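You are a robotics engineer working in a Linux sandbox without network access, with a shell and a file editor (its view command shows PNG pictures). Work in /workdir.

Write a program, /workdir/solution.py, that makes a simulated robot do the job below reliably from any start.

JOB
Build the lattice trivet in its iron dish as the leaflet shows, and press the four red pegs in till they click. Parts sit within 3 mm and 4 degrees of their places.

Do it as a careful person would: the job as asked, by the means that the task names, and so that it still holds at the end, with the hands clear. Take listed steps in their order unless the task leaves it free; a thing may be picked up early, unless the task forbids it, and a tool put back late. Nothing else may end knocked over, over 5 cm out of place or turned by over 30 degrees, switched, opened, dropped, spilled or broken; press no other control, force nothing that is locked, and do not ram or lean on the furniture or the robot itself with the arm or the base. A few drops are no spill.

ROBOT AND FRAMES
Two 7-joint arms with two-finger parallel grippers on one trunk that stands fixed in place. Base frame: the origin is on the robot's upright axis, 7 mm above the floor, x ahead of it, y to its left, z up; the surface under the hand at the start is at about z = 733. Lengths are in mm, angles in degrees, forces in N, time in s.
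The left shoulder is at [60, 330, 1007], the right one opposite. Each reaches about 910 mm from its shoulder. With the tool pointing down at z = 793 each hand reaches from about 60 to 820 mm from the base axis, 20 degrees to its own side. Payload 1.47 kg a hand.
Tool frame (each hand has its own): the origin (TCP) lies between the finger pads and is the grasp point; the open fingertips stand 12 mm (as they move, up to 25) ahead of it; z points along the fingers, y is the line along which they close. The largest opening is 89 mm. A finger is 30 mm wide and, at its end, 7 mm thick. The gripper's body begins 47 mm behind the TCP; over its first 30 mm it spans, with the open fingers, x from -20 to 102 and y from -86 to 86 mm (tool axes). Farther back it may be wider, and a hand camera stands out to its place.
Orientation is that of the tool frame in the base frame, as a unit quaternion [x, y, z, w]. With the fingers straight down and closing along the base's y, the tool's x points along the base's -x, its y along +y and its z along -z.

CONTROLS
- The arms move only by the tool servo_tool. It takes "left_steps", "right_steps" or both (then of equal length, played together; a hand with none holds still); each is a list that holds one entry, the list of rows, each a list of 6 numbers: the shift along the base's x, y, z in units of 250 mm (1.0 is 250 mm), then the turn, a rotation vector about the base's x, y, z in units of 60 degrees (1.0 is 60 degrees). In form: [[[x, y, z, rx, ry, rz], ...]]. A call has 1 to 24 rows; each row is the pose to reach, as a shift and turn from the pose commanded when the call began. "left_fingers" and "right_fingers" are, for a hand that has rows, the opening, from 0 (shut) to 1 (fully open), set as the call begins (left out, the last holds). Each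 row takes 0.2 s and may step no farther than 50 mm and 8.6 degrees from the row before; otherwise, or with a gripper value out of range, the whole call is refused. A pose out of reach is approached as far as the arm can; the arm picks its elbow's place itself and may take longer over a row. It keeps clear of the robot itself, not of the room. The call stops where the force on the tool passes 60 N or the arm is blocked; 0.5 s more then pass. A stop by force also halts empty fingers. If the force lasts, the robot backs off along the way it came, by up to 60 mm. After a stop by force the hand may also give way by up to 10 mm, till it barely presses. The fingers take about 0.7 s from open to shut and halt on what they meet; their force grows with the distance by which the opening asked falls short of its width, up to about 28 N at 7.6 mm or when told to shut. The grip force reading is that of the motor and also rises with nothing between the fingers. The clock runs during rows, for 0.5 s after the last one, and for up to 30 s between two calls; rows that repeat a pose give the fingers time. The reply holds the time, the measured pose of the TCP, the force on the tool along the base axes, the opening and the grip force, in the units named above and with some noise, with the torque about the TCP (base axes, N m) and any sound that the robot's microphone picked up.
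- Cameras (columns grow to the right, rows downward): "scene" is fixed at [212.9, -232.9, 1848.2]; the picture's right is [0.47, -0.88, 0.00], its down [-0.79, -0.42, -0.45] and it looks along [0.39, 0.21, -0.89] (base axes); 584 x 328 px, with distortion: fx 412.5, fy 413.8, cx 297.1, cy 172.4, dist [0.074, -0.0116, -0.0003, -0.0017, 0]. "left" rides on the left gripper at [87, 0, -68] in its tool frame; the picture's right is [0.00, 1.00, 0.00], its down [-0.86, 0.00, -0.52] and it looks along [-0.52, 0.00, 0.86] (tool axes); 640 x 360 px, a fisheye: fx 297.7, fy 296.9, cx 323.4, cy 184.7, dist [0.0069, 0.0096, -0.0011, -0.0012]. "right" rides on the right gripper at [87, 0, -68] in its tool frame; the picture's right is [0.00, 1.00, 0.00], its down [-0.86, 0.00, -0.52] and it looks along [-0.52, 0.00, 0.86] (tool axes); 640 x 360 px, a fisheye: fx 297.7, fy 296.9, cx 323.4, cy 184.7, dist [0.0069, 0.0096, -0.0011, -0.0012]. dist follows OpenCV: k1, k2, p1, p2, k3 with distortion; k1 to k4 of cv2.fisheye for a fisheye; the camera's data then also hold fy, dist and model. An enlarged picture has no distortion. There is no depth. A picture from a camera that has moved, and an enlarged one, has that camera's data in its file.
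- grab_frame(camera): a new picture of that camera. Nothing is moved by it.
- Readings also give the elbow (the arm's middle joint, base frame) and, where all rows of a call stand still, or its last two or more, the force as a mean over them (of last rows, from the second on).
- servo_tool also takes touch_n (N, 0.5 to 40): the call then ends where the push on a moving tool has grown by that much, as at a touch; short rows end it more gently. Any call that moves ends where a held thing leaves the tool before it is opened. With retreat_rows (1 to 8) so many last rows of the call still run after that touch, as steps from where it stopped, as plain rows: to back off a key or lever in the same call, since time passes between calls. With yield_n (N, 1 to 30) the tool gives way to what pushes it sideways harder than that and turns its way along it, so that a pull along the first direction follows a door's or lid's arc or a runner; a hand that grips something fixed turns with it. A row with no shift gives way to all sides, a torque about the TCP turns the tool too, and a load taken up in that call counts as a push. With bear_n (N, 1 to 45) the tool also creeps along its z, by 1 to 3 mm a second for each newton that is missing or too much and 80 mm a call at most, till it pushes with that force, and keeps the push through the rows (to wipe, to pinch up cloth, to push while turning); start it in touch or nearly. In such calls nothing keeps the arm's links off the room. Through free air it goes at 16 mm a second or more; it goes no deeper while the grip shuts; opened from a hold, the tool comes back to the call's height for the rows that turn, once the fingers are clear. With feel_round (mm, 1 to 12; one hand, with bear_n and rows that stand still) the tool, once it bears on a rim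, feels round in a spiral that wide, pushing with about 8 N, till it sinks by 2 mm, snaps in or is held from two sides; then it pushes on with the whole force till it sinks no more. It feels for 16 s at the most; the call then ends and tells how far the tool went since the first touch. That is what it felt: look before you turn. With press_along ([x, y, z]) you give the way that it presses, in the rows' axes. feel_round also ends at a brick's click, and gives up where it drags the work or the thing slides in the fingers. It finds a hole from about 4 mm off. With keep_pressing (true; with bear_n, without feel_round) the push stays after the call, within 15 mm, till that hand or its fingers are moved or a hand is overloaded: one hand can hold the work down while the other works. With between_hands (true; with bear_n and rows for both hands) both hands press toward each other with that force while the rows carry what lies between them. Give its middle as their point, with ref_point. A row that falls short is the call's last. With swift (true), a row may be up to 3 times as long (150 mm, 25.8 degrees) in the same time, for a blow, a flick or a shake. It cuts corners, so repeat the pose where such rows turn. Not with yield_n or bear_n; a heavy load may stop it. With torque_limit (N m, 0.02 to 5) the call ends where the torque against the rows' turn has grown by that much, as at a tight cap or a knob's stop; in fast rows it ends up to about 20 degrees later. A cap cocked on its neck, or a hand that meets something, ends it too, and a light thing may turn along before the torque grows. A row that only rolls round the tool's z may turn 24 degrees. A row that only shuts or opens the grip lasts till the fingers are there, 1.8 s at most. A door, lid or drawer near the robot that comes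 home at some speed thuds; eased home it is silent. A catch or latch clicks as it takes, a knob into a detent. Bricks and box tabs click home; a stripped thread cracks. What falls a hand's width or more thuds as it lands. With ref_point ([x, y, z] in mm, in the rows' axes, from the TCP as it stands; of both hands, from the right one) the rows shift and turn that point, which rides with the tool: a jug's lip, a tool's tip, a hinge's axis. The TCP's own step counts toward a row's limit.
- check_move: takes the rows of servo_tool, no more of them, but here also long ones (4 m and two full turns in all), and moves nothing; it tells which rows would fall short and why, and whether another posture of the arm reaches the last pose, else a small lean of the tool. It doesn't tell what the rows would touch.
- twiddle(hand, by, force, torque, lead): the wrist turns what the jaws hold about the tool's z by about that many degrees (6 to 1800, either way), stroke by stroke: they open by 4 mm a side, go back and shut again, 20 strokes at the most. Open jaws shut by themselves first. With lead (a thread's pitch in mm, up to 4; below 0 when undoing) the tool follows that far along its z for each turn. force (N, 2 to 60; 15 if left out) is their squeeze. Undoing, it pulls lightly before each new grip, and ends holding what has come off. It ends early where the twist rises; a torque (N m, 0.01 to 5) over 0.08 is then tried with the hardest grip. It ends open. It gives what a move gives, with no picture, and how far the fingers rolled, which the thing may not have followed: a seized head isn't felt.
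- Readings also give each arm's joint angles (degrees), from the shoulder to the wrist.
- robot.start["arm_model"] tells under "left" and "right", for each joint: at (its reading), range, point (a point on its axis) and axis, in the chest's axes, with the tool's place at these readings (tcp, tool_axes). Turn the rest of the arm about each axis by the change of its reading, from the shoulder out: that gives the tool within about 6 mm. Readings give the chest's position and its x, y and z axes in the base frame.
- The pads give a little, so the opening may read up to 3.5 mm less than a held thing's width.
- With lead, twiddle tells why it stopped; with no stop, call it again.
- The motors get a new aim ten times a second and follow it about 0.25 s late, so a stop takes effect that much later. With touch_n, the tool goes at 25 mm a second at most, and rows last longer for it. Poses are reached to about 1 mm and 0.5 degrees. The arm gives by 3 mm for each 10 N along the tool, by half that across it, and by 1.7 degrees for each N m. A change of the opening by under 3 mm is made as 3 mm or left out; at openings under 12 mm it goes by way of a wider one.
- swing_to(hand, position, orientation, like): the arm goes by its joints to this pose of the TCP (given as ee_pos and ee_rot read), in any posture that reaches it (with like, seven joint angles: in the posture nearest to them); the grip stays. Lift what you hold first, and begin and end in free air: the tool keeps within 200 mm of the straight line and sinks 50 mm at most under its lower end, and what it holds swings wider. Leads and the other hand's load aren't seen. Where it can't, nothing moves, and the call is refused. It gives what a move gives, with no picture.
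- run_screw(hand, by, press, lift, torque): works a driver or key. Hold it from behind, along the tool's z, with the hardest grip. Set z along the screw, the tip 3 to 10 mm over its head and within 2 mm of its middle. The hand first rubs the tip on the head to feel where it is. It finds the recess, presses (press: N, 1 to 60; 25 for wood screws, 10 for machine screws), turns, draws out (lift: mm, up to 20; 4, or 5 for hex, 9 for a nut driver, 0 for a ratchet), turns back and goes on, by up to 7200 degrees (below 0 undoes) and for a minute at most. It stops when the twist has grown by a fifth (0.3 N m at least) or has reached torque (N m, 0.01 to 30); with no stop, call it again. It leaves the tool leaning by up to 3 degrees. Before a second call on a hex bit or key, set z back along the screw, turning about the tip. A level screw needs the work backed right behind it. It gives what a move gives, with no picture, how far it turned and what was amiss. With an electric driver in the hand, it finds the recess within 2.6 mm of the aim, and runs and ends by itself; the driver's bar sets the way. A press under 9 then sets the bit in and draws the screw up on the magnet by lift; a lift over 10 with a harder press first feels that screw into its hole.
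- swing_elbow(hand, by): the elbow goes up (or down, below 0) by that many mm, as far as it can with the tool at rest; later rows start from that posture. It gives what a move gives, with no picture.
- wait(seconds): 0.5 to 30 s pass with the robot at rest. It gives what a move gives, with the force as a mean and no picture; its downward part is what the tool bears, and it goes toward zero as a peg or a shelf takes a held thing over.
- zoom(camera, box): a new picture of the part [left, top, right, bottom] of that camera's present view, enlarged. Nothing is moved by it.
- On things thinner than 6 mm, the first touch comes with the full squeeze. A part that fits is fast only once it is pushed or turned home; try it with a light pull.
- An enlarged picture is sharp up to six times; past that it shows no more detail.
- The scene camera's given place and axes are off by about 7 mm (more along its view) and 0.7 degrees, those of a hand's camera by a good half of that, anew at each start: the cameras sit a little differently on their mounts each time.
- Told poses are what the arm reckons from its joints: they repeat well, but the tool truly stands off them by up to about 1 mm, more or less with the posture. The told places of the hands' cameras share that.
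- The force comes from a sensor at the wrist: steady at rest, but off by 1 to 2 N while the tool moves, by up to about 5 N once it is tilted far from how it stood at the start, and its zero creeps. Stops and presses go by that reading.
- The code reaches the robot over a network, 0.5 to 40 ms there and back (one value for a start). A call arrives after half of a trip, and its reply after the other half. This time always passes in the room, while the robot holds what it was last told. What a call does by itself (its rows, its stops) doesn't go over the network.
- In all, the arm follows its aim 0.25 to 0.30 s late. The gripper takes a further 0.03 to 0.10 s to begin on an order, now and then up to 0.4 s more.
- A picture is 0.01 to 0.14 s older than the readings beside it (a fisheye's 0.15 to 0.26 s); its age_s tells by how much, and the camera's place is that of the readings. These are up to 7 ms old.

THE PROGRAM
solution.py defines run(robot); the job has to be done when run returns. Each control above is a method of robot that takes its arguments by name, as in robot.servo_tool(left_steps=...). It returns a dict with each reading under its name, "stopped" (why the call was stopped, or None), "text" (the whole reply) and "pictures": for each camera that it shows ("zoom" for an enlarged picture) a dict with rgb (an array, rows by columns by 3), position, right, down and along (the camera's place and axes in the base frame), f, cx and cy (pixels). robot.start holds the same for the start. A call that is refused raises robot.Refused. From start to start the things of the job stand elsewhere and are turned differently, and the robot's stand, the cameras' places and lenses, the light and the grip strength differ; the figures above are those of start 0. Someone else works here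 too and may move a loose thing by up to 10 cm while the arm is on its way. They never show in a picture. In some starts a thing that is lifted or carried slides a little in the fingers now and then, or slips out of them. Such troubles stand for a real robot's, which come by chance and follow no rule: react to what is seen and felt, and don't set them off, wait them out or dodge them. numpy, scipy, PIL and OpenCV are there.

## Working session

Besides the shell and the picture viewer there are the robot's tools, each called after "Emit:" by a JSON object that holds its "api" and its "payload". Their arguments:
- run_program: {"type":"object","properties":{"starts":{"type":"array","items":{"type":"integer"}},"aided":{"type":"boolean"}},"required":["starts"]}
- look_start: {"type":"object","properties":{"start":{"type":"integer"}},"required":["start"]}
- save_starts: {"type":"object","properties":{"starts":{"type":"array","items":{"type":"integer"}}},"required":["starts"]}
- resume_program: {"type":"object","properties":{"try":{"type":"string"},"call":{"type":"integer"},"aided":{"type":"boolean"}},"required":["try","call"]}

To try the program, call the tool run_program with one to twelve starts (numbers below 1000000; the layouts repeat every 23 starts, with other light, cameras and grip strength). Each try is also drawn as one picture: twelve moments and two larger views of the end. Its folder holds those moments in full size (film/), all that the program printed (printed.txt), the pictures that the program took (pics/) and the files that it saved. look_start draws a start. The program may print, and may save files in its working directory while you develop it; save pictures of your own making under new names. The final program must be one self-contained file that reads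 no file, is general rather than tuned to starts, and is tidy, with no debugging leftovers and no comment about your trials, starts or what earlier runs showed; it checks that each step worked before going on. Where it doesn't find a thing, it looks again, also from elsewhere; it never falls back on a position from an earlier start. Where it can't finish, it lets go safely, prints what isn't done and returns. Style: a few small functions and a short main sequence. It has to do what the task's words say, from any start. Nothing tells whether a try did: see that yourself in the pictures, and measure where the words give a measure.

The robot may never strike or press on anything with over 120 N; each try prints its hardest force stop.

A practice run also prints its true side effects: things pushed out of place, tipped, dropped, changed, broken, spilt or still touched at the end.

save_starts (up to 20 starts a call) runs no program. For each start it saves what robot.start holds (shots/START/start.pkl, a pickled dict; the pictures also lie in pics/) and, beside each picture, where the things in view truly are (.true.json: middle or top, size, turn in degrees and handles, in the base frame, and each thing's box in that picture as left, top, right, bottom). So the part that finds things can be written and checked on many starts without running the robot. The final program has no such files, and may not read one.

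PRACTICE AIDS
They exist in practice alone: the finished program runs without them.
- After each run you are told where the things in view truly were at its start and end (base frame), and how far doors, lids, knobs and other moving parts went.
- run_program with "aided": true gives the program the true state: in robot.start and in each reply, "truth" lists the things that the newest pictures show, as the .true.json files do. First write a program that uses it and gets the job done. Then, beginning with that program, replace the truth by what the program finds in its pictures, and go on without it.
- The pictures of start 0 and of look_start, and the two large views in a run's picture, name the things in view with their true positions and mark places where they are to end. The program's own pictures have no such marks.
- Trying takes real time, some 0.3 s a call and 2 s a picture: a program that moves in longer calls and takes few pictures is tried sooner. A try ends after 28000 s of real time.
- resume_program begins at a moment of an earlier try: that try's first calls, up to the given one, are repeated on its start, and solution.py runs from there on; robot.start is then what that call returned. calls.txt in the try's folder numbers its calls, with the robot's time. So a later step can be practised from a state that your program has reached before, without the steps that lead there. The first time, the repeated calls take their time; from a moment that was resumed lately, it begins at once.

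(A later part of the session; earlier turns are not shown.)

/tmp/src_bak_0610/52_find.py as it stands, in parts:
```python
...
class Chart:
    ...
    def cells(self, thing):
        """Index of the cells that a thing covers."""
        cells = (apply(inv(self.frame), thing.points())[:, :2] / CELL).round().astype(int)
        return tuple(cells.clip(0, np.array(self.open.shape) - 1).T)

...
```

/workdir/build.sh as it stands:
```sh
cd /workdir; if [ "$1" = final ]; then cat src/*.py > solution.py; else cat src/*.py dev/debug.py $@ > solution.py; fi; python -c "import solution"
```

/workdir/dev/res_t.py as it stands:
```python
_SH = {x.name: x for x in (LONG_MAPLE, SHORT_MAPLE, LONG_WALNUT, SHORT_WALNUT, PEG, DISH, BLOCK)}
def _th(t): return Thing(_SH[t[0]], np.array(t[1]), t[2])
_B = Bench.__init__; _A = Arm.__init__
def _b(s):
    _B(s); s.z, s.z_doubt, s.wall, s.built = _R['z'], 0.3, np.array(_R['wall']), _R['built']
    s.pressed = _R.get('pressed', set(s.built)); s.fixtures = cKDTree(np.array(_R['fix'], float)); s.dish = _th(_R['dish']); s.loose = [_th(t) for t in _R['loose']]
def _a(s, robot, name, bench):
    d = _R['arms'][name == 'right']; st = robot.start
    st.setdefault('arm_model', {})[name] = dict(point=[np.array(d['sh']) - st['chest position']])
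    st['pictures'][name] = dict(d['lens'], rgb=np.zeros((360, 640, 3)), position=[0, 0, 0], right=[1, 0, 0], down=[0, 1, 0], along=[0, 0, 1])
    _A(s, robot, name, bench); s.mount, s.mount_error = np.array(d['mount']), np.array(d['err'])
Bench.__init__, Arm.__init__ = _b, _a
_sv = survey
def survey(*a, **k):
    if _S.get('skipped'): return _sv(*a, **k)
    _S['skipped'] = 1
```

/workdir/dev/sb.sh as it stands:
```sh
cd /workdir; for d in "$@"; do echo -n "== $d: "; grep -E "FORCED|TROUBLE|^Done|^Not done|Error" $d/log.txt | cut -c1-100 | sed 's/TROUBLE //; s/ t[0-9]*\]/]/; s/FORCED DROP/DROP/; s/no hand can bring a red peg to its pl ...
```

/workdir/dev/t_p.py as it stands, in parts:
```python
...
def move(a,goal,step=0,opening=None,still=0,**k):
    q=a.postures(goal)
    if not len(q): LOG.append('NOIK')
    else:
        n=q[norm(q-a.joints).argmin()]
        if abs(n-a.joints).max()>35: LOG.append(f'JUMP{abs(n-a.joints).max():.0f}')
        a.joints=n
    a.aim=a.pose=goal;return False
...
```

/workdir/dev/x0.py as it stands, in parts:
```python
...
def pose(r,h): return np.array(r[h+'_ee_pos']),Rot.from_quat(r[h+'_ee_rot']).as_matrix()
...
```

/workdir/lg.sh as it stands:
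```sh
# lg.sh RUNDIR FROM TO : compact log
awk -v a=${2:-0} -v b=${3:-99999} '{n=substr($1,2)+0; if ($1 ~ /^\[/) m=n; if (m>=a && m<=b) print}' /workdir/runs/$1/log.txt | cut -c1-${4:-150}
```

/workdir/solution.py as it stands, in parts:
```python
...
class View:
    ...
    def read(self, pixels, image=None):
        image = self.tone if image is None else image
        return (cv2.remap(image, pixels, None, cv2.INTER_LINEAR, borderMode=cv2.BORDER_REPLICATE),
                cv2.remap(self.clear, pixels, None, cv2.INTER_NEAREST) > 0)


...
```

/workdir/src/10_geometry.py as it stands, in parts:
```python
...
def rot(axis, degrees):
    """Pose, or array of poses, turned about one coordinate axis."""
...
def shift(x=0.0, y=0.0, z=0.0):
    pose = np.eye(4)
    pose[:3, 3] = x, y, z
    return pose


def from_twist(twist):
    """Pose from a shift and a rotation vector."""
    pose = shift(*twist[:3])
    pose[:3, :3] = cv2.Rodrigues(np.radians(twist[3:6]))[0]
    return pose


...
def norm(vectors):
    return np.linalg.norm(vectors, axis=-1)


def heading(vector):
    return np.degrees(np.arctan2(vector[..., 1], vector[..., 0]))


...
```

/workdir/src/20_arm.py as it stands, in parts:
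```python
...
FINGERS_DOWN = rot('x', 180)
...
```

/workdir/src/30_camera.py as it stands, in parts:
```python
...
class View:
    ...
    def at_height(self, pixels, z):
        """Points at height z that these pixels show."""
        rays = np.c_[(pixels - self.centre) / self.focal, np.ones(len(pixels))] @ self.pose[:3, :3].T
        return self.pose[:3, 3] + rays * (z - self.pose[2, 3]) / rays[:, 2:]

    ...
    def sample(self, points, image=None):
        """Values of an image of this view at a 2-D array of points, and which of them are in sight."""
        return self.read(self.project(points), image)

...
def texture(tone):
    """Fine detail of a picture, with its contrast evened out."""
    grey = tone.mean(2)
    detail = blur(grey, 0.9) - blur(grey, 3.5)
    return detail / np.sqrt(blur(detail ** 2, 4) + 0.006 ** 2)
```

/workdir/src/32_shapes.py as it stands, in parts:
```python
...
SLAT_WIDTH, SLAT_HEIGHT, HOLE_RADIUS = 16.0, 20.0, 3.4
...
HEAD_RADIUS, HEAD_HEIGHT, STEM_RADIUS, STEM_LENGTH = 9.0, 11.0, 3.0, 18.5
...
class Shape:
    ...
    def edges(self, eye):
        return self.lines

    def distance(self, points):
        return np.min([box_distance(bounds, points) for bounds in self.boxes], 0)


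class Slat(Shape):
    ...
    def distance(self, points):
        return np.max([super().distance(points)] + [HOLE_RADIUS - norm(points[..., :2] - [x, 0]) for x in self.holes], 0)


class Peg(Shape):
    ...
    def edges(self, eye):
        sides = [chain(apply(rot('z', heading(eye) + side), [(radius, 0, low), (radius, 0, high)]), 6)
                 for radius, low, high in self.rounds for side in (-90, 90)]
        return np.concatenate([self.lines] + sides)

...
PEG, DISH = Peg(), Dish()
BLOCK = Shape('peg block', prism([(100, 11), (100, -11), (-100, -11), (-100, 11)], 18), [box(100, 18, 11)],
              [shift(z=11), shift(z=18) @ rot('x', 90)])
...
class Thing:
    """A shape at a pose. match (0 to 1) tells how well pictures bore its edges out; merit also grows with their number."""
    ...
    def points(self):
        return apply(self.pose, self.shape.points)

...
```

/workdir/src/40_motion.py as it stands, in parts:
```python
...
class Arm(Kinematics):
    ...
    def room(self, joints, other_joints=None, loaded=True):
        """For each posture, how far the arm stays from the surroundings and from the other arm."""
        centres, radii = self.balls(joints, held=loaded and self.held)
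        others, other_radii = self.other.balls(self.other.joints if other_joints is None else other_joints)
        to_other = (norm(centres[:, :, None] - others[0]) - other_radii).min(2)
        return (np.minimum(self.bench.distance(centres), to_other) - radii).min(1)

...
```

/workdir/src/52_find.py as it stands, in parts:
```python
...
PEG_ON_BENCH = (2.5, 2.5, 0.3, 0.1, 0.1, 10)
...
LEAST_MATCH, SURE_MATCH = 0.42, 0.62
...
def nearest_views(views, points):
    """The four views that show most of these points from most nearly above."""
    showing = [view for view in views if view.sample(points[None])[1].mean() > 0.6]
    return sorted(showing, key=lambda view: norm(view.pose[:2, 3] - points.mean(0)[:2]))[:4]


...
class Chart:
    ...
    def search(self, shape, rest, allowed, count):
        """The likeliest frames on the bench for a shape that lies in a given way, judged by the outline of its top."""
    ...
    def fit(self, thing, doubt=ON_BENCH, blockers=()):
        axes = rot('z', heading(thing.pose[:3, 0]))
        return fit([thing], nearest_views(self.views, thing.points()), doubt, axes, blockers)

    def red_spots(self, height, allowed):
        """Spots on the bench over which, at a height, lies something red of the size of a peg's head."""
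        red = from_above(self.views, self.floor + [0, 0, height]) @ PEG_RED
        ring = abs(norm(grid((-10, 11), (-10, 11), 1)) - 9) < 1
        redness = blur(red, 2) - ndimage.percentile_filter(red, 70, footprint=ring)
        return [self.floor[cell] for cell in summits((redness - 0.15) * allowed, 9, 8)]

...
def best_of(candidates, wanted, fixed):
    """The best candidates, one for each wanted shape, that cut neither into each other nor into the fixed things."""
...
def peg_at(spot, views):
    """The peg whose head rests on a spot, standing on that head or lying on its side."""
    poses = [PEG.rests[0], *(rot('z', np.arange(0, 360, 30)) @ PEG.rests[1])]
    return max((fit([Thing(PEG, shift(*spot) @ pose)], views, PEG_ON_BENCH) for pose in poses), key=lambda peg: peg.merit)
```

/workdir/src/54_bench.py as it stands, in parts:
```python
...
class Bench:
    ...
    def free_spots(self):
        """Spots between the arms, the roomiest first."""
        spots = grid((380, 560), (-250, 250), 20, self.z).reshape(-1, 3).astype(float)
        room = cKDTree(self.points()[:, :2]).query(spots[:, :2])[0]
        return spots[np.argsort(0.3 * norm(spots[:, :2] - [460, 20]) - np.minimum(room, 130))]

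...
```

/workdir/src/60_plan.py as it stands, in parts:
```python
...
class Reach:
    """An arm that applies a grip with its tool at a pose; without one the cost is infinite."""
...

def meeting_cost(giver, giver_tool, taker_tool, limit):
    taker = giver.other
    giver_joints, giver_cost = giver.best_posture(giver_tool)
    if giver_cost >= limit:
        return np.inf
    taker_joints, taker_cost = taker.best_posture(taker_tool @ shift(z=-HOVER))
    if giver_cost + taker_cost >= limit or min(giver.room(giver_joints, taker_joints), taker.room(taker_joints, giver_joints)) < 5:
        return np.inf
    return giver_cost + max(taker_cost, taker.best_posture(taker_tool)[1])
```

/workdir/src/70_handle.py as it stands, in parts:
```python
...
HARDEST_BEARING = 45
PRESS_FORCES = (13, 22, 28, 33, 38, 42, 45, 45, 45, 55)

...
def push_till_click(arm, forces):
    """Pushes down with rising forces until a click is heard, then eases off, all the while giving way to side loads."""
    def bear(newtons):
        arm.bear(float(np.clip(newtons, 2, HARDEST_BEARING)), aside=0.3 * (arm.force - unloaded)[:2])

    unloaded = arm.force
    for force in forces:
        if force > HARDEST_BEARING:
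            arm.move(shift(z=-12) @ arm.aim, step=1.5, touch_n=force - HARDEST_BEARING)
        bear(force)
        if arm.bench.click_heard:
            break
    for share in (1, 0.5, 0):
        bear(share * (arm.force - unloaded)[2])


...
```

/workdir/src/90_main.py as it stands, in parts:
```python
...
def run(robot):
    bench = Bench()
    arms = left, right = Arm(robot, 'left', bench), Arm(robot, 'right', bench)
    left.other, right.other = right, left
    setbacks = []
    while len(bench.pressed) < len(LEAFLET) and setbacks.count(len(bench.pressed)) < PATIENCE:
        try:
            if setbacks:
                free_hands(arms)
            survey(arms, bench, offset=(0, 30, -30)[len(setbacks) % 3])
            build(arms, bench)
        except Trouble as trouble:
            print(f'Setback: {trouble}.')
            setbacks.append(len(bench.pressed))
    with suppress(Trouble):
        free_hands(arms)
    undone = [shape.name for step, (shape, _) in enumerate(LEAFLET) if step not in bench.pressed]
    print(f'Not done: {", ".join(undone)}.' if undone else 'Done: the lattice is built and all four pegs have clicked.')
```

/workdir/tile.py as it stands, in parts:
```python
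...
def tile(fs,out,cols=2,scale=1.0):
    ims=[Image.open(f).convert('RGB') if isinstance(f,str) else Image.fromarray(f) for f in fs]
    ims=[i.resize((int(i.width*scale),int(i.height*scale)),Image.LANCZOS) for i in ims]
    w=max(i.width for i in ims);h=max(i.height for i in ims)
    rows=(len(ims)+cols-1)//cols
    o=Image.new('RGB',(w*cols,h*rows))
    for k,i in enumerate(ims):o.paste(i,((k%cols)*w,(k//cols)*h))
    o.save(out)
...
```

```bash
cd /workdir && bash dev/sb.sh runs/031_* && sed -i "/print('PRESS'/d" src/70_handle.py && bash build.sh final && (python -m pyflakes solution.py || true) 2>&1 | head; awk 'length>120 {print FILENAME":"FNR": "$0}' src/*.py; python - <<'E'
import ast,re,collections
s=open('/workdir/solution.py').read(); t=ast.parse(s)
words=collections.Counter(re.findall(r'[A-Za-z_]\w*', s))
for n in ast.walk(t):
    if isinstance(n,(ast.FunctionDef,ast.ClassDef)) and words[n.name]<2: print('unused def',n.name)
    if isinstance(n,ast.Name) and isinstance(n.ctx,ast.Store) and words[n.id]<2: print('unused',n.id)
    if isinstance(n,ast.Attribute) and isinstance(n.ctx,ast.Store) and words[n.attr]<2: print('unused attr',n.attr)
L=sorted(((n.end_lineno-n.lineno+1,n.name) for n in ast.walk(t) if isinstance(n,ast.FunctionDef)),reverse=True)
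print(len(L),L[:8])
E
```

```text
== runs/031_start33: [82] DROP 0|[84] slip|[204] DROP 1|[206] slip|    if step == 7: raise SystemError('stop')|SystemError: stop|
== runs/031_start34: [83] DROP 0|[85] slip|[188] DROP 1|[190] slip|[338] DROP 3|[340] slip|[489] DROP 5|[491] slip|[611] slip|    if step == 7: raise SystemError('stop')|SystemError: stop|
python3.13: No module named pyflakes
src/32_shapes.py:64:         rests = [shift(z=(SLAT_WIDTH if roll % 180 else SLAT_HEIGHT) / 2) @ rot('x', roll) for roll in (0, 90, 180, 270)]
src/32_shapes.py:70:         return np.max([super().distance(points)] + [HOLE_RADIUS - norm(points[..., :2] - [x, 0]) for x in self.holes], 0)
src/32_shapes.py:104:         handle = [((122, 32.7), (139, 29.3)), ((122, 24.8), (136, 22)), ((141.5, 0), (141.5, 13)), ((150, 0), (150, 13))]
src/32_shapes.py:130:     """A shape at a pose. match (0 to 1) tells how well pictures bore its edges out; merit also grows with their number."""
src/50_survey.py:65:     flats = [(texture(tone), ndimage.minimum_filter(seen, 2 * half)) for tone, seen in (v.sample(points) for v in views)]
src/50_survey.py:95:         return np.vstack([views[i].at_height(a, height) - views[j].at_height(b, height) for i, j, a, b in matches])[:, :2]
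src/52_find.py:82:             weight = ndimage.minimum_filter(seen, 3) * np.exp(-(norm(self.floor[..., :2] - view.pose[:2, 3]) / 350) ** 2)
src/52_find.py:97:             np.add.at(template, (cells[..., 0], cells[..., 1]), np.tile(-np.exp(2j * np.radians(heading(b - a))), (14, 1)))
src/52_find.py:116:             return [peg_at(spot, nearest_views(self.views, spot[None])) for spot in self.red_spots(HEAD_RADIUS, allowed)]
src/52_find.py:117:         fits = [self.fit(Thing(shape, frame @ rest)) for rest in shape.rests for frame in self.search(shape, rest, allowed, 12)]
src/52_find.py:148:             sure = [thing for thing in best_of(candidates, wanted, fixed) if thing.match > SURE_MATCH or thing.shape is BLOCK]
src/52_find.py:179:     return max((fit([Thing(PEG, shift(*spot) @ pose)], views, PEG_ON_BENCH) for pose in poses), key=lambda peg: peg.merit)
src/60_plan.py:52:         ends = ((shift(z=-STEM_LENGTH), 14, 2 * STEM_RADIUS), (shift(z=HEAD_HEIGHT) @ FINGERS_DOWN, 10, 2 * HEAD_RADIUS))
src/60_plan.py:171:     for spot, turn, rest in itertools.product(arm.bench.free_spots()[:40:8], rot('z', np.arange(0, 360, 30)), shape.rests):
src/60_plan.py:192:     aligned = from_twist(np.r_[0, 0, 0, Rotation.align_vectors([[0, giver.shoulder[1], 0]], [toward])[0].as_rotvec(True)])
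src/60_plan.py:205:             best = min(best, Reach(cost + meeting_cost(giver, tool, tool @ across, best.cost - cost), giver.other, grip, tool))
src/60_plan.py:217:     if giver_cost + taker_cost >= limit or min(giver.room(giver_joints, taker_joints), taker.room(taker_joints, giver_joints)) < 5:
unused def __lt__
unused def __bool__
156 [(25, 'take'), (24, 'calibrate'), (23, 'press_home'), (23, 'fit'), (21, 'postures'), (21, 'hand_over'), (21, 'edge_readings'), (19, 'survey')]
```

```bash
cd /workdir && cp -r src dev/src_backup_031 && python - <<'E'
def sub(p, old, new):
    p='src/'+p; s=open(p).read(); assert s.count(old)==1,(p,old,s.count(old)); open(p,'w').write(s.replace(old,new))
sub('32_shapes.py',"""        rests = [shift(z=(SLAT_WIDTH if roll % 180 else SLAT_HEIGHT) / 2) @ rot('x', roll) for roll in (0, 90, 180, 270)]
""","""        rests = [shift(z=(SLAT_WIDTH if roll % 180 else SLAT_HEIGHT) / 2) @ rot('x', roll)
                 for roll in (0, 90, 180, 270)]
""")
sub('32_shapes.py',"""        return np.max([super().distance(points)] + [HOLE_RADIUS - norm(points[..., :2] - [x, 0]) for x in self.holes], 0)
""","""        in_holes = [HOLE_RADIUS - norm(points[..., :2] - [x, 0]) for x in self.holes]
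        return np.max([super().distance(points), *in_holes], 0)
""")
sub('32_shapes.py',"""        handle = [((122, 32.7), (139, 29.3)), ((122, 24.8), (136, 22)), ((141.5, 0), (141.5, 13)), ((150, 0), (150, 13))]
""","""        handle = [((122, 32.7), (139, 29.3)), ((122, 24.8), (136, 22)),
                  ((141.5, 0), (141.5, 13)), ((150, 0), (150, 13))]
""")
sub('32_shapes.py','''"""A shape at a pose. match (0 to 1) tells how well pictures bore its edges out; merit also grows with their number."""''',
 '''"""A shape at a pose; match (0 to 1) is how well pictures bear its edges out, and merit also counts the edges."""''')
sub('50_survey.py',"""    flats = [(texture(tone), ndimage.minimum_filter(seen, 2 * half)) for tone, seen in (v.sample(points) for v in views)]
""","""    samples = (view.sample(points) for view in views)
    flats = [(texture(tone), ndimage.minimum_filter(seen, 2 * half)) for tone, seen in samples]
""")
sub('50_survey.py',"""        return np.vstack([views[i].at_height(a, height) - views[j].at_height(b, height) for i, j, a, b in matches])[:, :2]
""","""        apart = [views[i].at_height(a, height) - views[j].at_height(b, height) for i, j, a, b in matches]
        return np.vstack(apart)[:, :2]
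""")
sub('52_find.py',"""            weight = ndimage.minimum_filter(seen, 3) * np.exp(-(norm(self.floor[..., :2] - view.pose[:2, 3]) / 350) ** 2)
""","""            away = norm(self.floor[..., :2] - view.pose[:2, 3])
            weight = ndimage.minimum_filter(seen, 3) * np.exp(-(away / 350) ** 2)
""")
sub('52_find.py',"""            np.add.at(template, (cells[..., 0], cells[..., 1]), np.tile(-np.exp(2j * np.radians(heading(b - a))), (14, 1)))
""","""            normals = -np.exp(2j * np.radians(heading(b - a)))
            np.add.at(template, (cells[..., 0], cells[..., 1]), np.tile(normals, (14, 1)))
""")
sub('52_find.py',"""            return [peg_at(spot, nearest_views(self.views, spot[None])) for spot in self.red_spots(HEAD_RADIUS, allowed)]
        fits = [self.fit(Thing(shape, frame @ rest)) for rest in shape.rests for frame in self.search(shape, rest, allowed, 12)]
""","""            spots = self.red_spots(HEAD_RADIUS, allowed)
            return [peg_at(spot, nearest_views(self.views, spot[None])) for spot in spots]
        fits = [self.fit(Thing(shape, frame @ rest))
                for rest in shape.rests for frame in self.search(shape, rest, allowed, 12)]
""")
sub('52_find.py',"""            sure = [thing for thing in best_of(candidates, wanted, fixed) if thing.match > SURE_MATCH or thing.shape is BLOCK]
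""","""            found = best_of(candidates, wanted, fixed)
            sure = [thing for thing in found if thing.match > SURE_MATCH or thing.shape is BLOCK]
""")
sub('52_find.py',"""    return max((fit([Thing(PEG, shift(*spot) @ pose)], views, PEG_ON_BENCH) for pose in poses), key=lambda peg: peg.merit)
""","""    fits = [fit([Thing(PEG, shift(*spot) @ pose)], views, PEG_ON_BENCH) for pose in poses]
    return max(fits, key=lambda peg: peg.merit)
""")
sub('60_plan.py',"""        ends = ((shift(z=-STEM_LENGTH), 14, 2 * STEM_RADIUS), (shift(z=HEAD_HEIGHT) @ FINGERS_DOWN, 10, 2 * HEAD_RADIUS))
""","""        ends = ((shift(z=-STEM_LENGTH), 14, 2 * STEM_RADIUS),
                (shift(z=HEAD_HEIGHT) @ FINGERS_DOWN, 10, 2 * HEAD_RADIUS))
""")
sub('60_plan.py',"""    for spot, turn, rest in itertools.product(arm.bench.free_spots()[:40:8], rot('z', np.arange(0, 360, 30)), shape.rests):
""","""    spots, turns = arm.bench.free_spots()[:40:8], rot('z', np.arange(0, 360, 30))
    for spot, turn, rest in itertools.product(spots, turns, shape.rests):
""")
sub('60_plan.py',"""    aligned = from_twist(np.r_[0, 0, 0, Rotation.align_vectors([[0, giver.shoulder[1], 0]], [toward])[0].as_rotvec(True)])
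""","""    aligned = np.eye(4)
    aligned[:3, :3] = Rotation.align_vectors([[0, giver.shoulder[1], 0]], [toward])[0].as_matrix()
""")
sub('60_plan.py',"""            best = min(best, Reach(cost + meeting_cost(giver, tool, tool @ across, best.cost - cost), giver.other, grip, tool))
""","""            cost += meeting_cost(giver, tool, tool @ across, best.cost - cost)
            best = min(best, Reach(cost, giver.other, grip, tool))
""")
sub('60_plan.py',"""    if giver_cost + taker_cost >= limit or min(giver.room(giver_joints, taker_joints), taker.room(taker_joints, giver_joints)) < 5:
        return np.inf
""","""    if giver_cost + taker_cost >= limit:
        return np.inf
    if min(giver.room(giver_joints, taker_joints), taker.room(taker_joints, giver_joints)) < 5:
        return np.inf
""")
sub('60_plan.py',"""def meeting_cost(giver, giver_tool, taker_tool, limit):
""",'''def meeting_cost(giver, giver_tool, taker_tool, limit):
    """How awkward a meeting is for both arms; infinite if it is over the limit or they come too close."""
''')
E
awk 'length>120 {print FILENAME":"FNR": "$0}' src/*.py; bash build.sh; cat dev/t_rand.py | head -60
```

```text
exec(open('/workdir/dev/t_p.py').read())
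for seed in map(int,sys.argv[1:]):
    rng=np.random.default_rng(seed); s=seed%12; b,arms=setup(s); step=rng.integers(7) if seed<1000 else rng.integers(7,11)
    for k in range(step):
        b.built.add(k); b.loose.remove([t for t in b.loose if t.shape is LEAFLET[k][0]][0])
    sh=LEAFLET[step][0]; old=[t for t in b.loose if t.shape is sh]; b.loose=[t for t in b.loose if t not in old]
    src=old[rng.integers(len(old))].position; k=rng.random(); p=src*k+b.dish.position*(1-k)+rng.normal(size=3)*25
    fr=shift(p[0],p[1],b.z)@rot('z',rng.uniform(0,360)); r=rng.integers(4 if sh is not PEG else 2)
    pose=propped(fr,getattr(sh,'length',12),np.vstack([t.points() for t in b.things()]))@sh.rests[r]
    b.loose.append(Thing(sh,pose)); print(seed,f'rest{r} z{pose[2,3]-b.z:.0f} yaw{heading(pose[:3,0])%180:.0f}',pose[:2,3].round(),end=' | ');do(b,arms,step,s)
```

```bash
cd /workdir && for d in runs/01[7-9]_* runs/02[0-9]_* runs/030_*; do [ -f $d/log.txt ] || continue; x=$(grep -B1 "heard: snap" $d/log.txt | grep -o "bear_n': [0-9.]*" | awk '{printf "%s ", $2}'); [ -n "$x" ] && echo "${d#runs/} $x"; done | column -c 200
```

```text
bash: column: command not found
```

```bash
cd /workdir && for d in runs/01[0-9]_* runs/02[0-9]_* runs/030_*; do [ -f $d/log.txt ] || continue; x=$(grep -B1 "heard: snap" $d/log.txt | grep -o "bear_n': [0-9.]*" | awk '{printf "%s ", $2}'); [ -n "$x" ] && echo -n "${d#runs/}: $x| "; done
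```

```text
016_start4: 20 30 45 | 019_start10: 12 29 12 29 | 019_start11: 22 29 35 29 | 019_start24: 12 8 12 12 | 019_start7: 15 12 12 12 | 019_start8: 29 22 35 35 | 019_start9: 22 29 22 22 | 025_start46: 33 12 12 | 025_start47: 12 12 20 | 025_start48: 27 20 | 025_start49: 42 | 025_start51: 27 33 33 | 025_start53: 38 | 030_start49: 38 42 38 38 | 030_start50: 22 13 13 13 | 030_start52: 38 33 28 22 | 030_start53: 38 42 42 42 | 030_start54: 38 38 38 38 | 030_start55: 22 13 13 13 | 
```

```bash
cd /workdir && python - <<'E'
def sub(p, old, new):
    p='src/'+p; s=open(p).read(); assert s.count(old)==1,(p,old,s.count(old)); open(p,'w').write(s.replace(old,new))
sub('70_handle.py','45, 45, 45, 55)','45, 45, 45, 50)')
sub('70_handle.py','arm.move(shift(z=-12) @ arm.aim, step=1.5, touch_n=force - HARDEST_BEARING)','arm.move(shift(z=-8) @ arm.aim, step=0.5, touch_n=force - HARDEST_BEARING)')
sub('90_main.py','except Trouble as trouble:','except (Trouble, robot.Refused) as trouble:')
E
cat resume.sh; ls runs/030_start53/state*; cat dev/resume.py 2>/dev/null | head -40
```

```text
cd /workdir; (echo -n "_R = "; cat runs/$1/state$2.txt; echo; cat dev/res_t.py) > dev/res.py; shift; shift; bash build.sh dev/res.py $@
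runs/030_start53/state100.txt
runs/030_start53/state127.txt
runs/030_start53/state210.txt
runs/030_start53/state237.txt
runs/030_start53/state264.txt
runs/030_start53/state291.txt
runs/030_start53/state318.txt
runs/030_start53/state394.txt
runs/030_start53/state438.txt
runs/030_start53/state498.txt
runs/030_start53/state559.txt
runs/030_start53/state618.txt
runs/030_start53/state712.txt
runs/030_start53/state73.txt
```

```bash
cd /workdir && cat > dev/x5.py <<'E'
HARDEST_BEARING = 35
PRESS_FORCES = (13, 22, 28, 33, 35, 35, 40, 43)
E
bash resume.sh 030_start53 712 dev/x5.py
```

```text
(no output)
```

Emit:
{"api": "resume_program", "payload": {"try": "030_start53", "call": 712, "aided": true}}

```text
start 53: the program ran to its end; ended at 1986 s after 378 calls; force stops 1, the hardest at 60 N; side effects: none; picture: runs/032_start53/film.png
truly, at the start (base frame, mm): short maple slat middle [461.0, 195.0, 747.0], turned -105.0 degrees; long maple slat middle [624.0, 177.0, 747.0], turned -92.0 degrees; short maple slat middle [545.0, 322.0, 747.0], turned 173.0 degrees; short walnut slat middle [434.0, -390.0, 747.0], turned 77.0 degrees; long walnut slat middle [531.0, -420.0, 747.0], turned -72.0 degrees; long walnut slat middle [715.0, -447.0, 747.0], turned 119.0 degrees; short walnut slat middle [399.0, -211.0, 747.0], turned 29.0 degrees; red peg middle [737.0, 178.0, 751.0], turned -163.0 degrees; red peg middle [530.0, 64.0, 751.0], turned -121.0 degrees; red peg middle [374.0, 1.0, 751.0], turned -11.0 degrees; red peg middle [518.0, 166.0, 751.0], turned -153.0 degrees; setting wheel middle [528.0, 410.0, 742.0], turned -92.0 degrees; mill crank middle [594.0, 425.0, 753.0], turned -92.0 degrees; thumb nut middle [527.0, 467.0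, 743.0], turned -92.0 degrees; peg block middle [693.0, 175.0, 748.0], turned -92.0 degrees; bean hopper middle [706.0, 405.0, 768.0], turned -92.0 degrees
truly, at the end (base frame, mm): short maple slat middle [676.0, -115.0, 754.0], turned -92.0 degrees; long maple slat middle [625.0, -113.0, 754.0], turned -92.0 degrees; short maple slat middle [573.0, -111.0, 754.0], turned 88.0 degrees; short walnut slat middle [627.0, -41.0, 754.0], turned 178.0 degrees; long walnut slat middle [624.0, -137.0, 754.0], turned 178.0 degrees; long walnut slat middle [625.0, -89.0, 754.0], turned -2.0 degrees; short walnut slat middle [622.0, -185.0, 754.0], turned -2.0 degrees; red peg middle [656.0, -67.0, 753.0], turned 178.0 degrees; red peg middle [575.0, -39.0, 762.0], turned 29.0 degrees; red peg middle [675.0, -187.0, 761.0], turned -81.0 degrees; red peg middle [571.0, -183.0, 761.0], turned 60.0 degrees; thumb nut middle [527.0, 467.0, 743.0], turned -92.0 degrees; thumb nut middle [529.0, 523.0, 743.0], turned -92.0 degrees; thumb nut middle [531.0, 579.0, 743.0], turned -92.0 degrees; setting wheel middle [528.0, 410.0, 742.0], turned -92.0 degrees; burr spindle middle [597.0, 536.0, 802.0], turned -92.0 degrees
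Not done: red peg.
```

```bash
cd /workdir && d=$(ls -d runs/* | tail -1); echo $d; tail -28 $d/log.txt | cut -c1-170 | sed "s/, 'press_along': \[0, 0, -1\]//"
```

```text
runs/032_start53
[374 t1952]       peg block [694. 174. 747.] 88 [-0. -0.  1.] m=0.61 [ 0.8 -0.8 -0.7  0.2]
[374 t1952]       red peg [657. -70. 754.] -35 [-0.8  0.2  0.5] m=0.62 [ -0.4  -0.3  -0.5 -32.5]
[374 t1952] >> fetch [10]
[374 t1952]   plan plan_direct left inf 1.4s 
[374 t1952]   plan plan_direct right inf 2.6s 
[374 t1952]   plan plan_giving left inf 0.4s 
[374 t1952]   plan plan_giving right inf 0.8s 
[374 t1952]   plan plan_taking left inf 0.7s 
[374 t1952]   plan plan_taking right inf 1.6s 
[374 t1952]   plan plan_direct left inf 1.3s 
[374 t1952]   plan plan_direct right inf 2.5s 
[374 t1952]   plan plan_giving left inf 0.3s 
[374 t1952]   plan plan_giving right inf 0.8s 
[374 t1952]   plan plan_taking left inf 0.7s 
[374 t1952]   plan plan_taking right inf 1.5s 
[374 t1952]   plan plan_direct left inf 1.4s 
[374 t1952]   plan plan_direct right inf 2.4s 
[374 t1952]   plan plan_giving left inf 0.3s 
[374 t1952]   plan plan_giving right inf 0.7s 
[374 t1952]   plan plan_taking left inf 0.6s 
[374 t1952]   plan plan_taking right inf 1.4s 
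[374 t1952] TROUBLE no hand can bring a red peg to its place
Setback: no hand can bring a red peg to its place.
[374 t1952] >> free_hands []
[376 t1984]     swing l  [380.1 495.2 966. ] F [-0.1  0.6 -0.3] w 0.0 [-26 -21  -1 138   0  63 -27] 
Not done: red peg.
[377 t1986] nojudge list index out of range
[377 t1986] END cpu 210
```

```bash
cd /workdir && bash dev/sb.sh runs/032_start53; bash lg.sh 032_start53 0 62 170 | sed "s/, 'press_along': \[0, 0, -1\]//"
```

```text
== runs/032_start53: [83] the red peg is not in its place|[154] the red peg is no longer where it was|[230] the right hand got no proper hold of the red peg|[307] the right hand got no proper hold of the red peg|[374] noplan|Not done: red peg.|
[0 t0] >> fetch [10]
[0 t0]   plan plan_direct left inf 1.2s 
[0 t0]   plan plan_direct right inf 1.8s 
[0 t0]   plan plan_giving left 0.0 0.1s (array([615., 153., 777.]), array([ 0., -0., -1.]), array([  0.,   0., -29.]), 6.0)
[0 t0]   plan plan_giving right 0.3 0.1s (array([613., 151., 780.]), array([ 0.12,  0.12, -0.98]), array([ -3.,   0., -32.]), 6.0)
[0 t0] >> take []
[1 t1303]     servo l {'left_fingers': 40} [ 710.3  385.  1049.6] F [-1.2  0.  -0.1] w 40.0  
[2 t1304]     swing l  [614.1 152.1 826.2] F [-1.1  0.2  0.4] w 40.0 [19 31 -1 99  0 51  3] 
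[4 t1305]   peg_at 1 m=0.81 [614.04 152.85 747.41] [-0.  0. -1.] [-1.  -1.1  0.2 14.7]
[5 t1307]     servo l {'left_fingers': 17} [615.1 152.7 827.2] F [-0.7 -0.1 -0.5] w 16.6  
[6 t1308]     servo l {'touch_n': 4} [613.9 152.7 806.5] F [-0.8  0.2  0.4] w 16.6  
[7 t1310]     servo l {'touch_n': 4} [614.2 152.4 776.6] F [-0.8 -0.2 -0.2] w 16.6  
[8 t1311]     servo l {'left_fingers': 0} [614.2 152.4 776.6] F [-0.7 -0.2  0. ] w 6.1  
[9 t1313]     servo l  [614.4 152.8 827.2] F [-0.7 -0.4 -0.1] w 6.1  
[9 t1313] >> hand_over []
[11 t1314]   fit 2 look_at_load red peg 1 m=0.76 [-0.9  0.2  0.2  0.  -2.4  0. ] err [-1.7 -0.3 -1.2  0.5]
[11 t1314]   plan plan_meeting left 5.8 4.8s (array([420.,  54., 897.]), array([-0.01, -1.  , -0.02]), array([-0.,  0., 26.]), 18.0)
[12 t1320]     swing l  [549.5 119.7 863.7] F [-0.5  0.2  0.3] w 6.1 [10 31  2 94 28 75 24] 
[13 t1322]     swing l  [484.5  87.3 887.1] F [-0.7  0.1  0.2] w 6.1 [  2  26   4 112  58  81  43] 
[14 t1323]     swing l  [420.2  54.5 897.3] F [-1.4  0.4  0.3] w 6.1 [ -9  20  14 140  92  83  49] 
[16 t1324]   fit 3 look_at_load red peg 1 m=0.91 [-0.7 -0.3 -0.1 -0.   0.4 -0. ] err [ 0.8 -1.9  2.2  8.7]
[17 t1326]     servo r {'right_fingers': 40} [ 380.1 -378.4  966.6] F [ 0.6 -0.1 -0.4] w 40.0  
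[18 t1328]     swing r  [421.4 -51.3 898.5] F [0.1 0.4 1.4] w 40.0 [ 30  21 -26 141  99  96 -40] 
[20 t1330]   fit 4 look_at_load red peg 1 m=0.67 [ 1.7  0.5 -1.8 -0.4  1.8 -0. ] err [ 0.4 -0.2  0.5  4.7]
[21 t1331]     servo r {'right_fingers': 29} [421.4 -51.4 898.8] F [0.1 0.3 1.4] w 28.8  
[22 t1334]     servo r {'touch_n': 4} [420.7   0.6 895.4] F [-0.1  0.3  1.1] w 28.8  
[23 t1335]     servo r {'right_fingers': 0} [420.7   0.5 895.6] F [0.  0.3 1.8] w 17.6  
[24 t1336]     servo l {'left_fingers': 17} [420.2  54.3 897.1] F [-1.3  0.   0.7] w 16.6  
[25 t1338]     servo l  [420.5 104.6 897.6] F [-0.8  0.1  0.2] w 16.6  
[26 t1341]     swing l  [380.4 495.2 966.1] F [-0.7  0.2 -0.2] w 16.6 [-27 -21  -1 138   0  63 -27] 
[26 t1341] >> put_in_place [10]
[27 t1343]     swing r  [506.8 -14.  890.8] F [-0.3  0.1  1.2] w 17.6 [ 19  38  -9  95  65  92 -19] 
[28 t1344]     swing r  [593.2 -28.3 873.7] F [0.4 0.  0.6] w 17.6 [21 53 -7 56 34 95 -9] 
[29 t1346]     swing r  [679.7 -42.6 842.5] F [ 0.9  0.  -0.4] w 17.6 [25 51 -1 61  1 68 -4] 
[31 t1347]   fit 5 look_at_load red peg 1 m=0.73 [-1.9 -0.2  0.9  0.1 -1.   0. ] err [ -0.4  -1.5  -1.2 -16.8]
[33 t1348]   fit 6 look_at_dish dish 11 m=0.67 [-0.1 -0.7 -0.2  0.2 -0.1 -0.1] err [ 0.1 -1.1  0.5  0.3]
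[33 t1348]   fit 7 look_at_dish long maple slat 10 m=0.79 [ 0. -0. -0. -0.  0. -0.] err [ 0.1 -1.  -0.1  0.3]
[34 t1350]     servo r {'touch_n': 4} [680.8 -42.8 816.3] F [ 0.4 -0.1 -0.2] w 17.6  
[35 t1352]     servo r {'touch_n': 4} [680.8 -42.6 806. ] F [ 0.8 -0.4 -0.3] w 17.6  the force on the tool change
[36 t1354]     servo r {'bear_n': 6} [681.1 -42.3 806.1] F [-2.  -1.6  5.4] w 17.6  
[37 t1371]     servo r {'bear_n': 12, 'feel_round': 3} [681.2 -44.4 801.6] F [-7.3  1.7  8.7] w 17.6  
[38 t1374]     servo r {'bear_n': 13.0} [682.2 -44.  801.3] F [-7.   1.7 12.6] w 17.6  
[39 t1376]     servo r {'bear_n': 22.0} [685.5 -41.9 800.1] F [-6.2  2.7 20.9] w 17.6  
[40 t1378]     servo r {'bear_n': 12.2} [685.5 -41.9 800. ] F [-1.5  5.  11.8] w 17.6  
[41 t1381]     servo r {'bear_n': 2.0} [685.8 -43.  801. ] F [1.  5.1 2. ] w 17.6  
[42 t1383]     servo r {'bear_n': 2.0} [686.1 -42.8 801. ] F [-2.5  3.   1.4] w 17.6  
[43 t1384]     servo r  [688.6 -47.3 815.7] F [ 0.9  0.1 -0.1] w 17.6  
[44 t1385]     servo r {'touch_n': 4} [683.1 -41.1 816.9] F [ 0.7  0.  -0.1] w 17.6  
[45 t1387]     servo r {'touch_n': 4} [683.9 -40.8 805.8] F [1.  0.2 0.1] w 17.6  the force on the tool change
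[46 t1390]     servo r {'bear_n': 6} [685.  -40.8 801.4] F [ 2.  -0.1  2.5] w 17.6  
[47 t1392]     servo r {'bear_n': 13.0} [685.2 -40.4 800.5] F [-1.4 -1.9 12.5] w 17.6  
[48 t1395]     servo r {'bear_n': 22.0} [686.  -40.2 800.1] F [-4.9 -3.  21.2] w 17.6  
[49 t1397]     servo r {'bear_n': 18.7} [685.6 -40.4 800.1] F [ 1.5  0.  18.3] w 17.6  
[50 t1399]     servo r {'bear_n': 7.9} [684.9 -40.6 800.2] F [5.8 2.4 8. ] w 17.6  
[51 t1402]     servo r {'bear_n': 2.0} [684.8 -41.4 800.8] F [7.1 1.7 2. ] w 17.6  
[52 t1403]     servo r  [681.  -41.4 812.7] F [ 0.8 -0.1 -0.2] w 17.6  
[53 t1404]     servo r {'touch_n': 4} [677.9 -44.9 816.8] F [ 0.6  0.  -0.3] w 17.6  
[54 t1406]     servo r {'touch_n': 4} [678.7 -44.6 806.5] F [ 0.8 -0.1  0. ] w 17.6  the force on the tool change
[55 t1408]     servo r {'bear_n': 6} [679.2 -44.4 806.6] F [-2.2 -1.5  6.6] w 17.6  
[56 t1421]     servo r {'bear_n': 12, 'feel_round': 3} [672.9 -50.7 794.4] F [-0.8 -1.3  1.2] w 17.6  it sank and bears again, or 
[57 t1423]     servo r {'bear_n': 13.0} [673.4 -50.5 794.5] F [-8.8 -4.4 12.5] w 17.6  
[58 t1426]     servo r {'bear_n': 22.0} [673.1 -50.5 794.3] F [-9.9 -5.9 21.3] w 17.6  
[59 t1428]     servo r {'bear_n': 20.1} [672.7 -50.8 794.2] F [-5.4 -3.6 20.1] w 17.6  
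[60 t1431]     servo r {'bear_n': 9.450000000000001} [671.7 -51.3 793.9] F [2.4 0.9 9.2] w 17.6  
[61 t1433]     servo r {'bear_n': 2.0} [669.5 -52.3 794. ] F [ 0.  -0.6  3.2] w 17.6  
[62 t1434]     servo r {'right_fingers': 29} [668.3 -52.4 791.1] F [ 0.6  0.1 -0.3] w 28.5  
```

```bash
cd /workdir && bash lg.sh 030_start53 738 770 150 | sed "s/, 'press_along': \[0, 0, -1\]//"; cat dev/ins.py; python dev/ins.py runs/030_*
```

```text
[738 t1365]     swing l  [380.1 495.3 966.5] F [-1.   0.2  0.1] w 16.6 [-26 -21  -1 138   0  63 -27] 
[738 t1365] >> put_in_place [10]
[739 t1367]     swing r  [506.4 -14.7 890.5] F [-0.1  0.2  0.8] w 17.6 [ 30  38 -22  96  71  96 -21] 
[740 t1368]     swing r  [593.1 -29.  872.9] F [-0.2 -0.4  0. ] w 17.6 [22 53 -8 57 34 94 -9] 
[741 t1370]     swing r  [680.  -42.8 843.5] F [ 0.9 -0.1 -0.3] w 17.6 [26 51 -1 62  1 67 -4] 
[743 t1371]   fit 85 look_at_load red peg 1 m=0.74 [-0.2 -0.2  0.7  0.1  3.4 -0. ] err [ 0.8 -0.6 -0.6 -8.8]
[745 t1372]   fit 86 look_at_dish dish 11 m=0.69 [-0.1 -0.8 -0.5  0.2 -0.1 -0.1] err [ 0.  -1.2  0.2  0.3]
[745 t1372]   fit 87 look_at_dish long maple slat 10 m=0.78 [ 0.1 -0.  -0.  -0.   0.  -0. ] err [ 0.1 -1.1 -0.3  0.3]
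[746 t1374]     servo r {'touch_n': 4} [681.5 -43.  817.1] F [ 0.8 -0.1 -0.2] w 17.6  
[747 t1376]     servo r {'touch_n': 4} [682.1 -42.5 803.8] F [ 0.4 -0.3  1. ] w 17.6  the force on the tool change
[748 t1379]     servo r {'bear_n': 6} [681.9 -42.4 803.2] F [-0.1  0.   5.8] w 17.6  
[749 t1381]     servo r {'bear_n': 13} [682.3 -42.6 801.5] F [-3.4 -1.6 12.9] w 17.6  
[750 t1384]     servo r {'bear_n': 22} [682.7 -41.9 795.4] F [-6.1 -3.  21.5] w 17.6  
[751 t1386]     servo r {'bear_n': 22} [682.6 -42.  795.3] F [-3.2 -1.4 21.5] w 17.6  
[752 t1388]     servo r {'bear_n': 11.0} [682.3 -42.2 795.3] F [ 4.1  1.8 11. ] w 17.6  
[753 t1391]     servo r {'bear_n': 2} [682.2 -42.3 795.4] F [7.  3.4 2. ] w 17.6  
[754 t1392]     servo r {'right_fingers': 29} [682.2 -42.2 795.5] F [ 0.8  0.1 -0.2] w 28.5  
[755 t1394]     servo r  [678.7 -44.1 841.4] F [ 0.7 -0.2 -0.5] w 28.5  
[755 t1394] >> press_home [10]
[756 t1396]     swing r  [678.9 -43.5 851.6] F [ 0.5 -0.2  0.1] w 28.5 [25 50 -1 61  1 68 -4] 
[757 t1397]     servo r {'right_fingers': 0} [679.2 -43.5 852. ] F [ 0.6 -0.1 -0.1] w 0.0  
[759 t1398]   fit 88 look_at_dish dish 12 m=0.68 [ 0.   0.3  0.4  0.1 -0.1 -0. ] err [ 0.1 -0.9  0.4  0.3]
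[759 t1398]   fit 89 look_at_dish long maple slat 11 m=0.72 [ 0. -0. -0. -0. -0. -0.] err [ 0.1 -0.8 -0.1  0.3]
[760 t1400]     servo r {'touch_n': 4} [679.  -43.5 828.9] F [0.6 0.2 0. ] w 0.0  
[761 t1402]     servo r {'touch_n': 3} [679.2 -43.3 806.2] F [ 0.7 -0.1  0.3] w 0.0  the force on the tool change
[762 t1405]     servo r {'bear_n': 13} [679.1 -42.8 806.3] F [-6.5 -2.5 12.3] w 0.0  
[763 t1407]     servo r {'bear_n': 22} [679.  -42.4 806.1] F [-7.9 -2.5 21.2] w 0.0  
[764 t1410]     servo r {'bear_n': 28} [678.7 -42.5 806. ] F [-6.2 -2.9 27.4] w 0.0  
[765 t1412]     servo r {'bear_n': 33} [678.7 -42.7 805.6] F [-6.  -2.7 32.2] w 0.0  
[766 t1414]     servo r {'bear_n': 38} [678.5 -42.7 805.2] F [-5.5 -3.1 37.2] w 0.0  
[767 t1417]     servo r {'bear_n': 42} [675.8 -45.  800.4] F [-10.8  -6.3  42.4] w 0.0  
[767 t1417] SOUND ['heard: snap']
[768 t1419]     servo r {'bear_n': 42} [675.5 -45.2 800.4] F [-4.7 -3.3 41.1] w 0.0  
[769 t1421]     servo r {'bear_n': 21.0} [675.1 -45.4 800.2] F [10.8  4.3 21.4] w 0.0  
[770 t1424]     servo r {'bear_n': 2} [668.  -48.6 800.4] F [2.2 0.1 2.3] w 0.0  
import re,sys
for d in sys.argv[1:]:
    out=[];on=False
    for l in open(d+'/log.txt'):
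        m=re.search(r'>> (\w+) \[(\d*)',l)
        if m:
            on=m[1]=='put_in_place' and int(m[2])>=7; z0=None
            if on: out.append(f'| {m[2]}:')
            continue
        m=re.search(r't(\d+)\] +servo . (\{.*\})? \[(.*?)\] F \[(.*?)\] w \S+ +(.*)',l)
        if on and m and m[2]:
            z=float(m[3].split()[2]); t=int(m[1])
            if 'touch' in m[2]:
                if z0 is None: z0=z-26
                elif m[5]: out.append(f't{z-z0:.1f}')
            if 'bear' in m[2]: out.append(f'b{z-z0:.1f}({t-tl}s,{float(m[4].split()[2]):.0f}N)')
        if m: tl=int(m[1])
        if on and 'snap' in l: out.append('SNAP')
    print(d[5:],' '.join(out)[:330])
030_start49 | 7: t12.7 b12.0(2s,6N) b10.4(3s,13N) b3.8(2s,22N) b3.7(2s,22N) b3.6(3s,11N) b4.2(2s,2N) | 8: t13.4 b12.6(3s,5N) b11.0(2s,13N) b4.5(3s,22N) b4.4(2s,22N) b4.4(2s,10N) b4.5(3s,2N) | 9: t15.7 b15.7(2s,6N) b10.4(7s,2N) b4.3(3s,12N) b3.3(2s,22N) b3.2(2s,22N) b3.4(3s,10N) b3.3(2s,2N) | 10: t11.8 b11.2(2s,6N) b9.1(2s,13N) b3.0(3s,22N) 
030_start50 | 7: t10.1 b5.2(2s,5N) b2.8(3s,12N) b-0.6(2s,22N) SNAP b-0.7(2s,22N) b-1.3(3s,12N) b-1.6(2s,2N) | 8: t5.6 b5.2(2s,6N) b0.1(2s,14N) SNAP b0.0(3s,13N) b0.0(2s,7N) b-0.1(2s,1N) | 9: t15.5 b6.3(3s,3N) b-0.4(2s,14N) SNAP b-0.5(2s,13N) b-0.5(3s,6N) b-0.5(2s,2N) | 10: t5.3 b5.0(2s,6N) b-0.4(2s,13N) SNAP b-0.5(3s,13N) b-0.5(2s,6N) b-0.5
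030_start52 | 7: t12.3 b12.0(3s,6N) b5.6(2s,13N) b4.4(2s,22N) b4.2(3s,21N) b4.2(2s,11N) b4.4(2s,3N) | 8: t13.2 b12.8(3s,7N) b6.4(2s,13N) b4.6(2s,22N) b4.5(3s,21N) b4.5(2s,12N) b4.8(3s,4N) | 9: t21.0 b20.6(3s,2N) b9.0(4s,1N) b8.9(2s,13N) b7.6(2s,22N) b7.4(3s,21N) b7.4(2s,11N) b7.4(3s,2N) | 10: t13.6 b13.1(2s,6N) b7.3(3s,0N) b7.1(2s,13N) b2.2
030_start53 | 7: t18.0 b17.7(2s,7N) b12.8(17s,11N) b12.5(3s,13N) b7.7(2s,21N) b7.3(2s,21N) b7.2(3s,11N) b7.3(2s,2N) | 8: t16.1 b16.0(2s,5N) b10.9(17s,6N) b5.7(2s,14N) b4.8(3s,22N) b4.7(2s,21N) b4.7(3s,11N) b4.8(2s,2N) | 9: t12.8 b12.5(3s,6N) b12.4(2s,12N) b11.2(2s,21N) b5.4(3s,22N) b5.3(2s,11N) b5.4(3s,1N) | 10: | 10: t12.7 b12.1(3s,6N) b10
030_start54 | 7: t15.2 b12.5(3s,6N) b5.8(2s,6N) b5.1(2s,22N) b4.9(3s,23N) b4.9(2s,10N) b4.9(2s,2N) | 8: t15.8 b15.8(2s,6N) b11.1(6s,2N) b9.4(3s,13N) b3.3(2s,22N) b3.3(2s,22N) b3.1(3s,11N) b3.5(2s,1N) | 9: t13.7 b11.1(2s,6N) b4.2(3s,6N) b3.4(2s,21N) b3.3(2s,22N) b3.3(2s,10N) b3.4(3s,2N) | 10: t13.5 b12.6(2s,7N) b6.0(3s,8N) b5.4(2s,22N) b5.3(
030_start55 | 7: t12.0 b9.2(3s,5N) b5.2(2s,12N) b0.7(2s,21N) SNAP b0.7(3s,24N) b0.6(2s,10N) b0.6(2s,2N) | 8: t9.5 b3.3(3s,6N) b-1.6(2s,13N) SNAP b-1.6(2s,13N) b-1.7(2s,7N) b-1.6(3s,2N) | 9: t16.1 b10.0(3s,3N) b-0.1(2s,10N) SNAP b-0.1(3s,13N) b-0.1(2s,7N) b-0.1(2s,4N) | 10: t15.1 b15.3(3s,6N) b3.1(4s,2N) b-0.8(2s,10N) SNAP b-0.9(2s,12N) b-0.
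```

```bash
cd /workdir && python - <<'E'
import cv2,numpy as np
a=[cv2.resize(cv2.imread(f'runs/032_start53/fit{n:03d}.jpg'),(640,640)) for n in (5,7)]
cv2.imwrite('pics/v.png',np.hstack(a))
E
```

```text
(no output)
```

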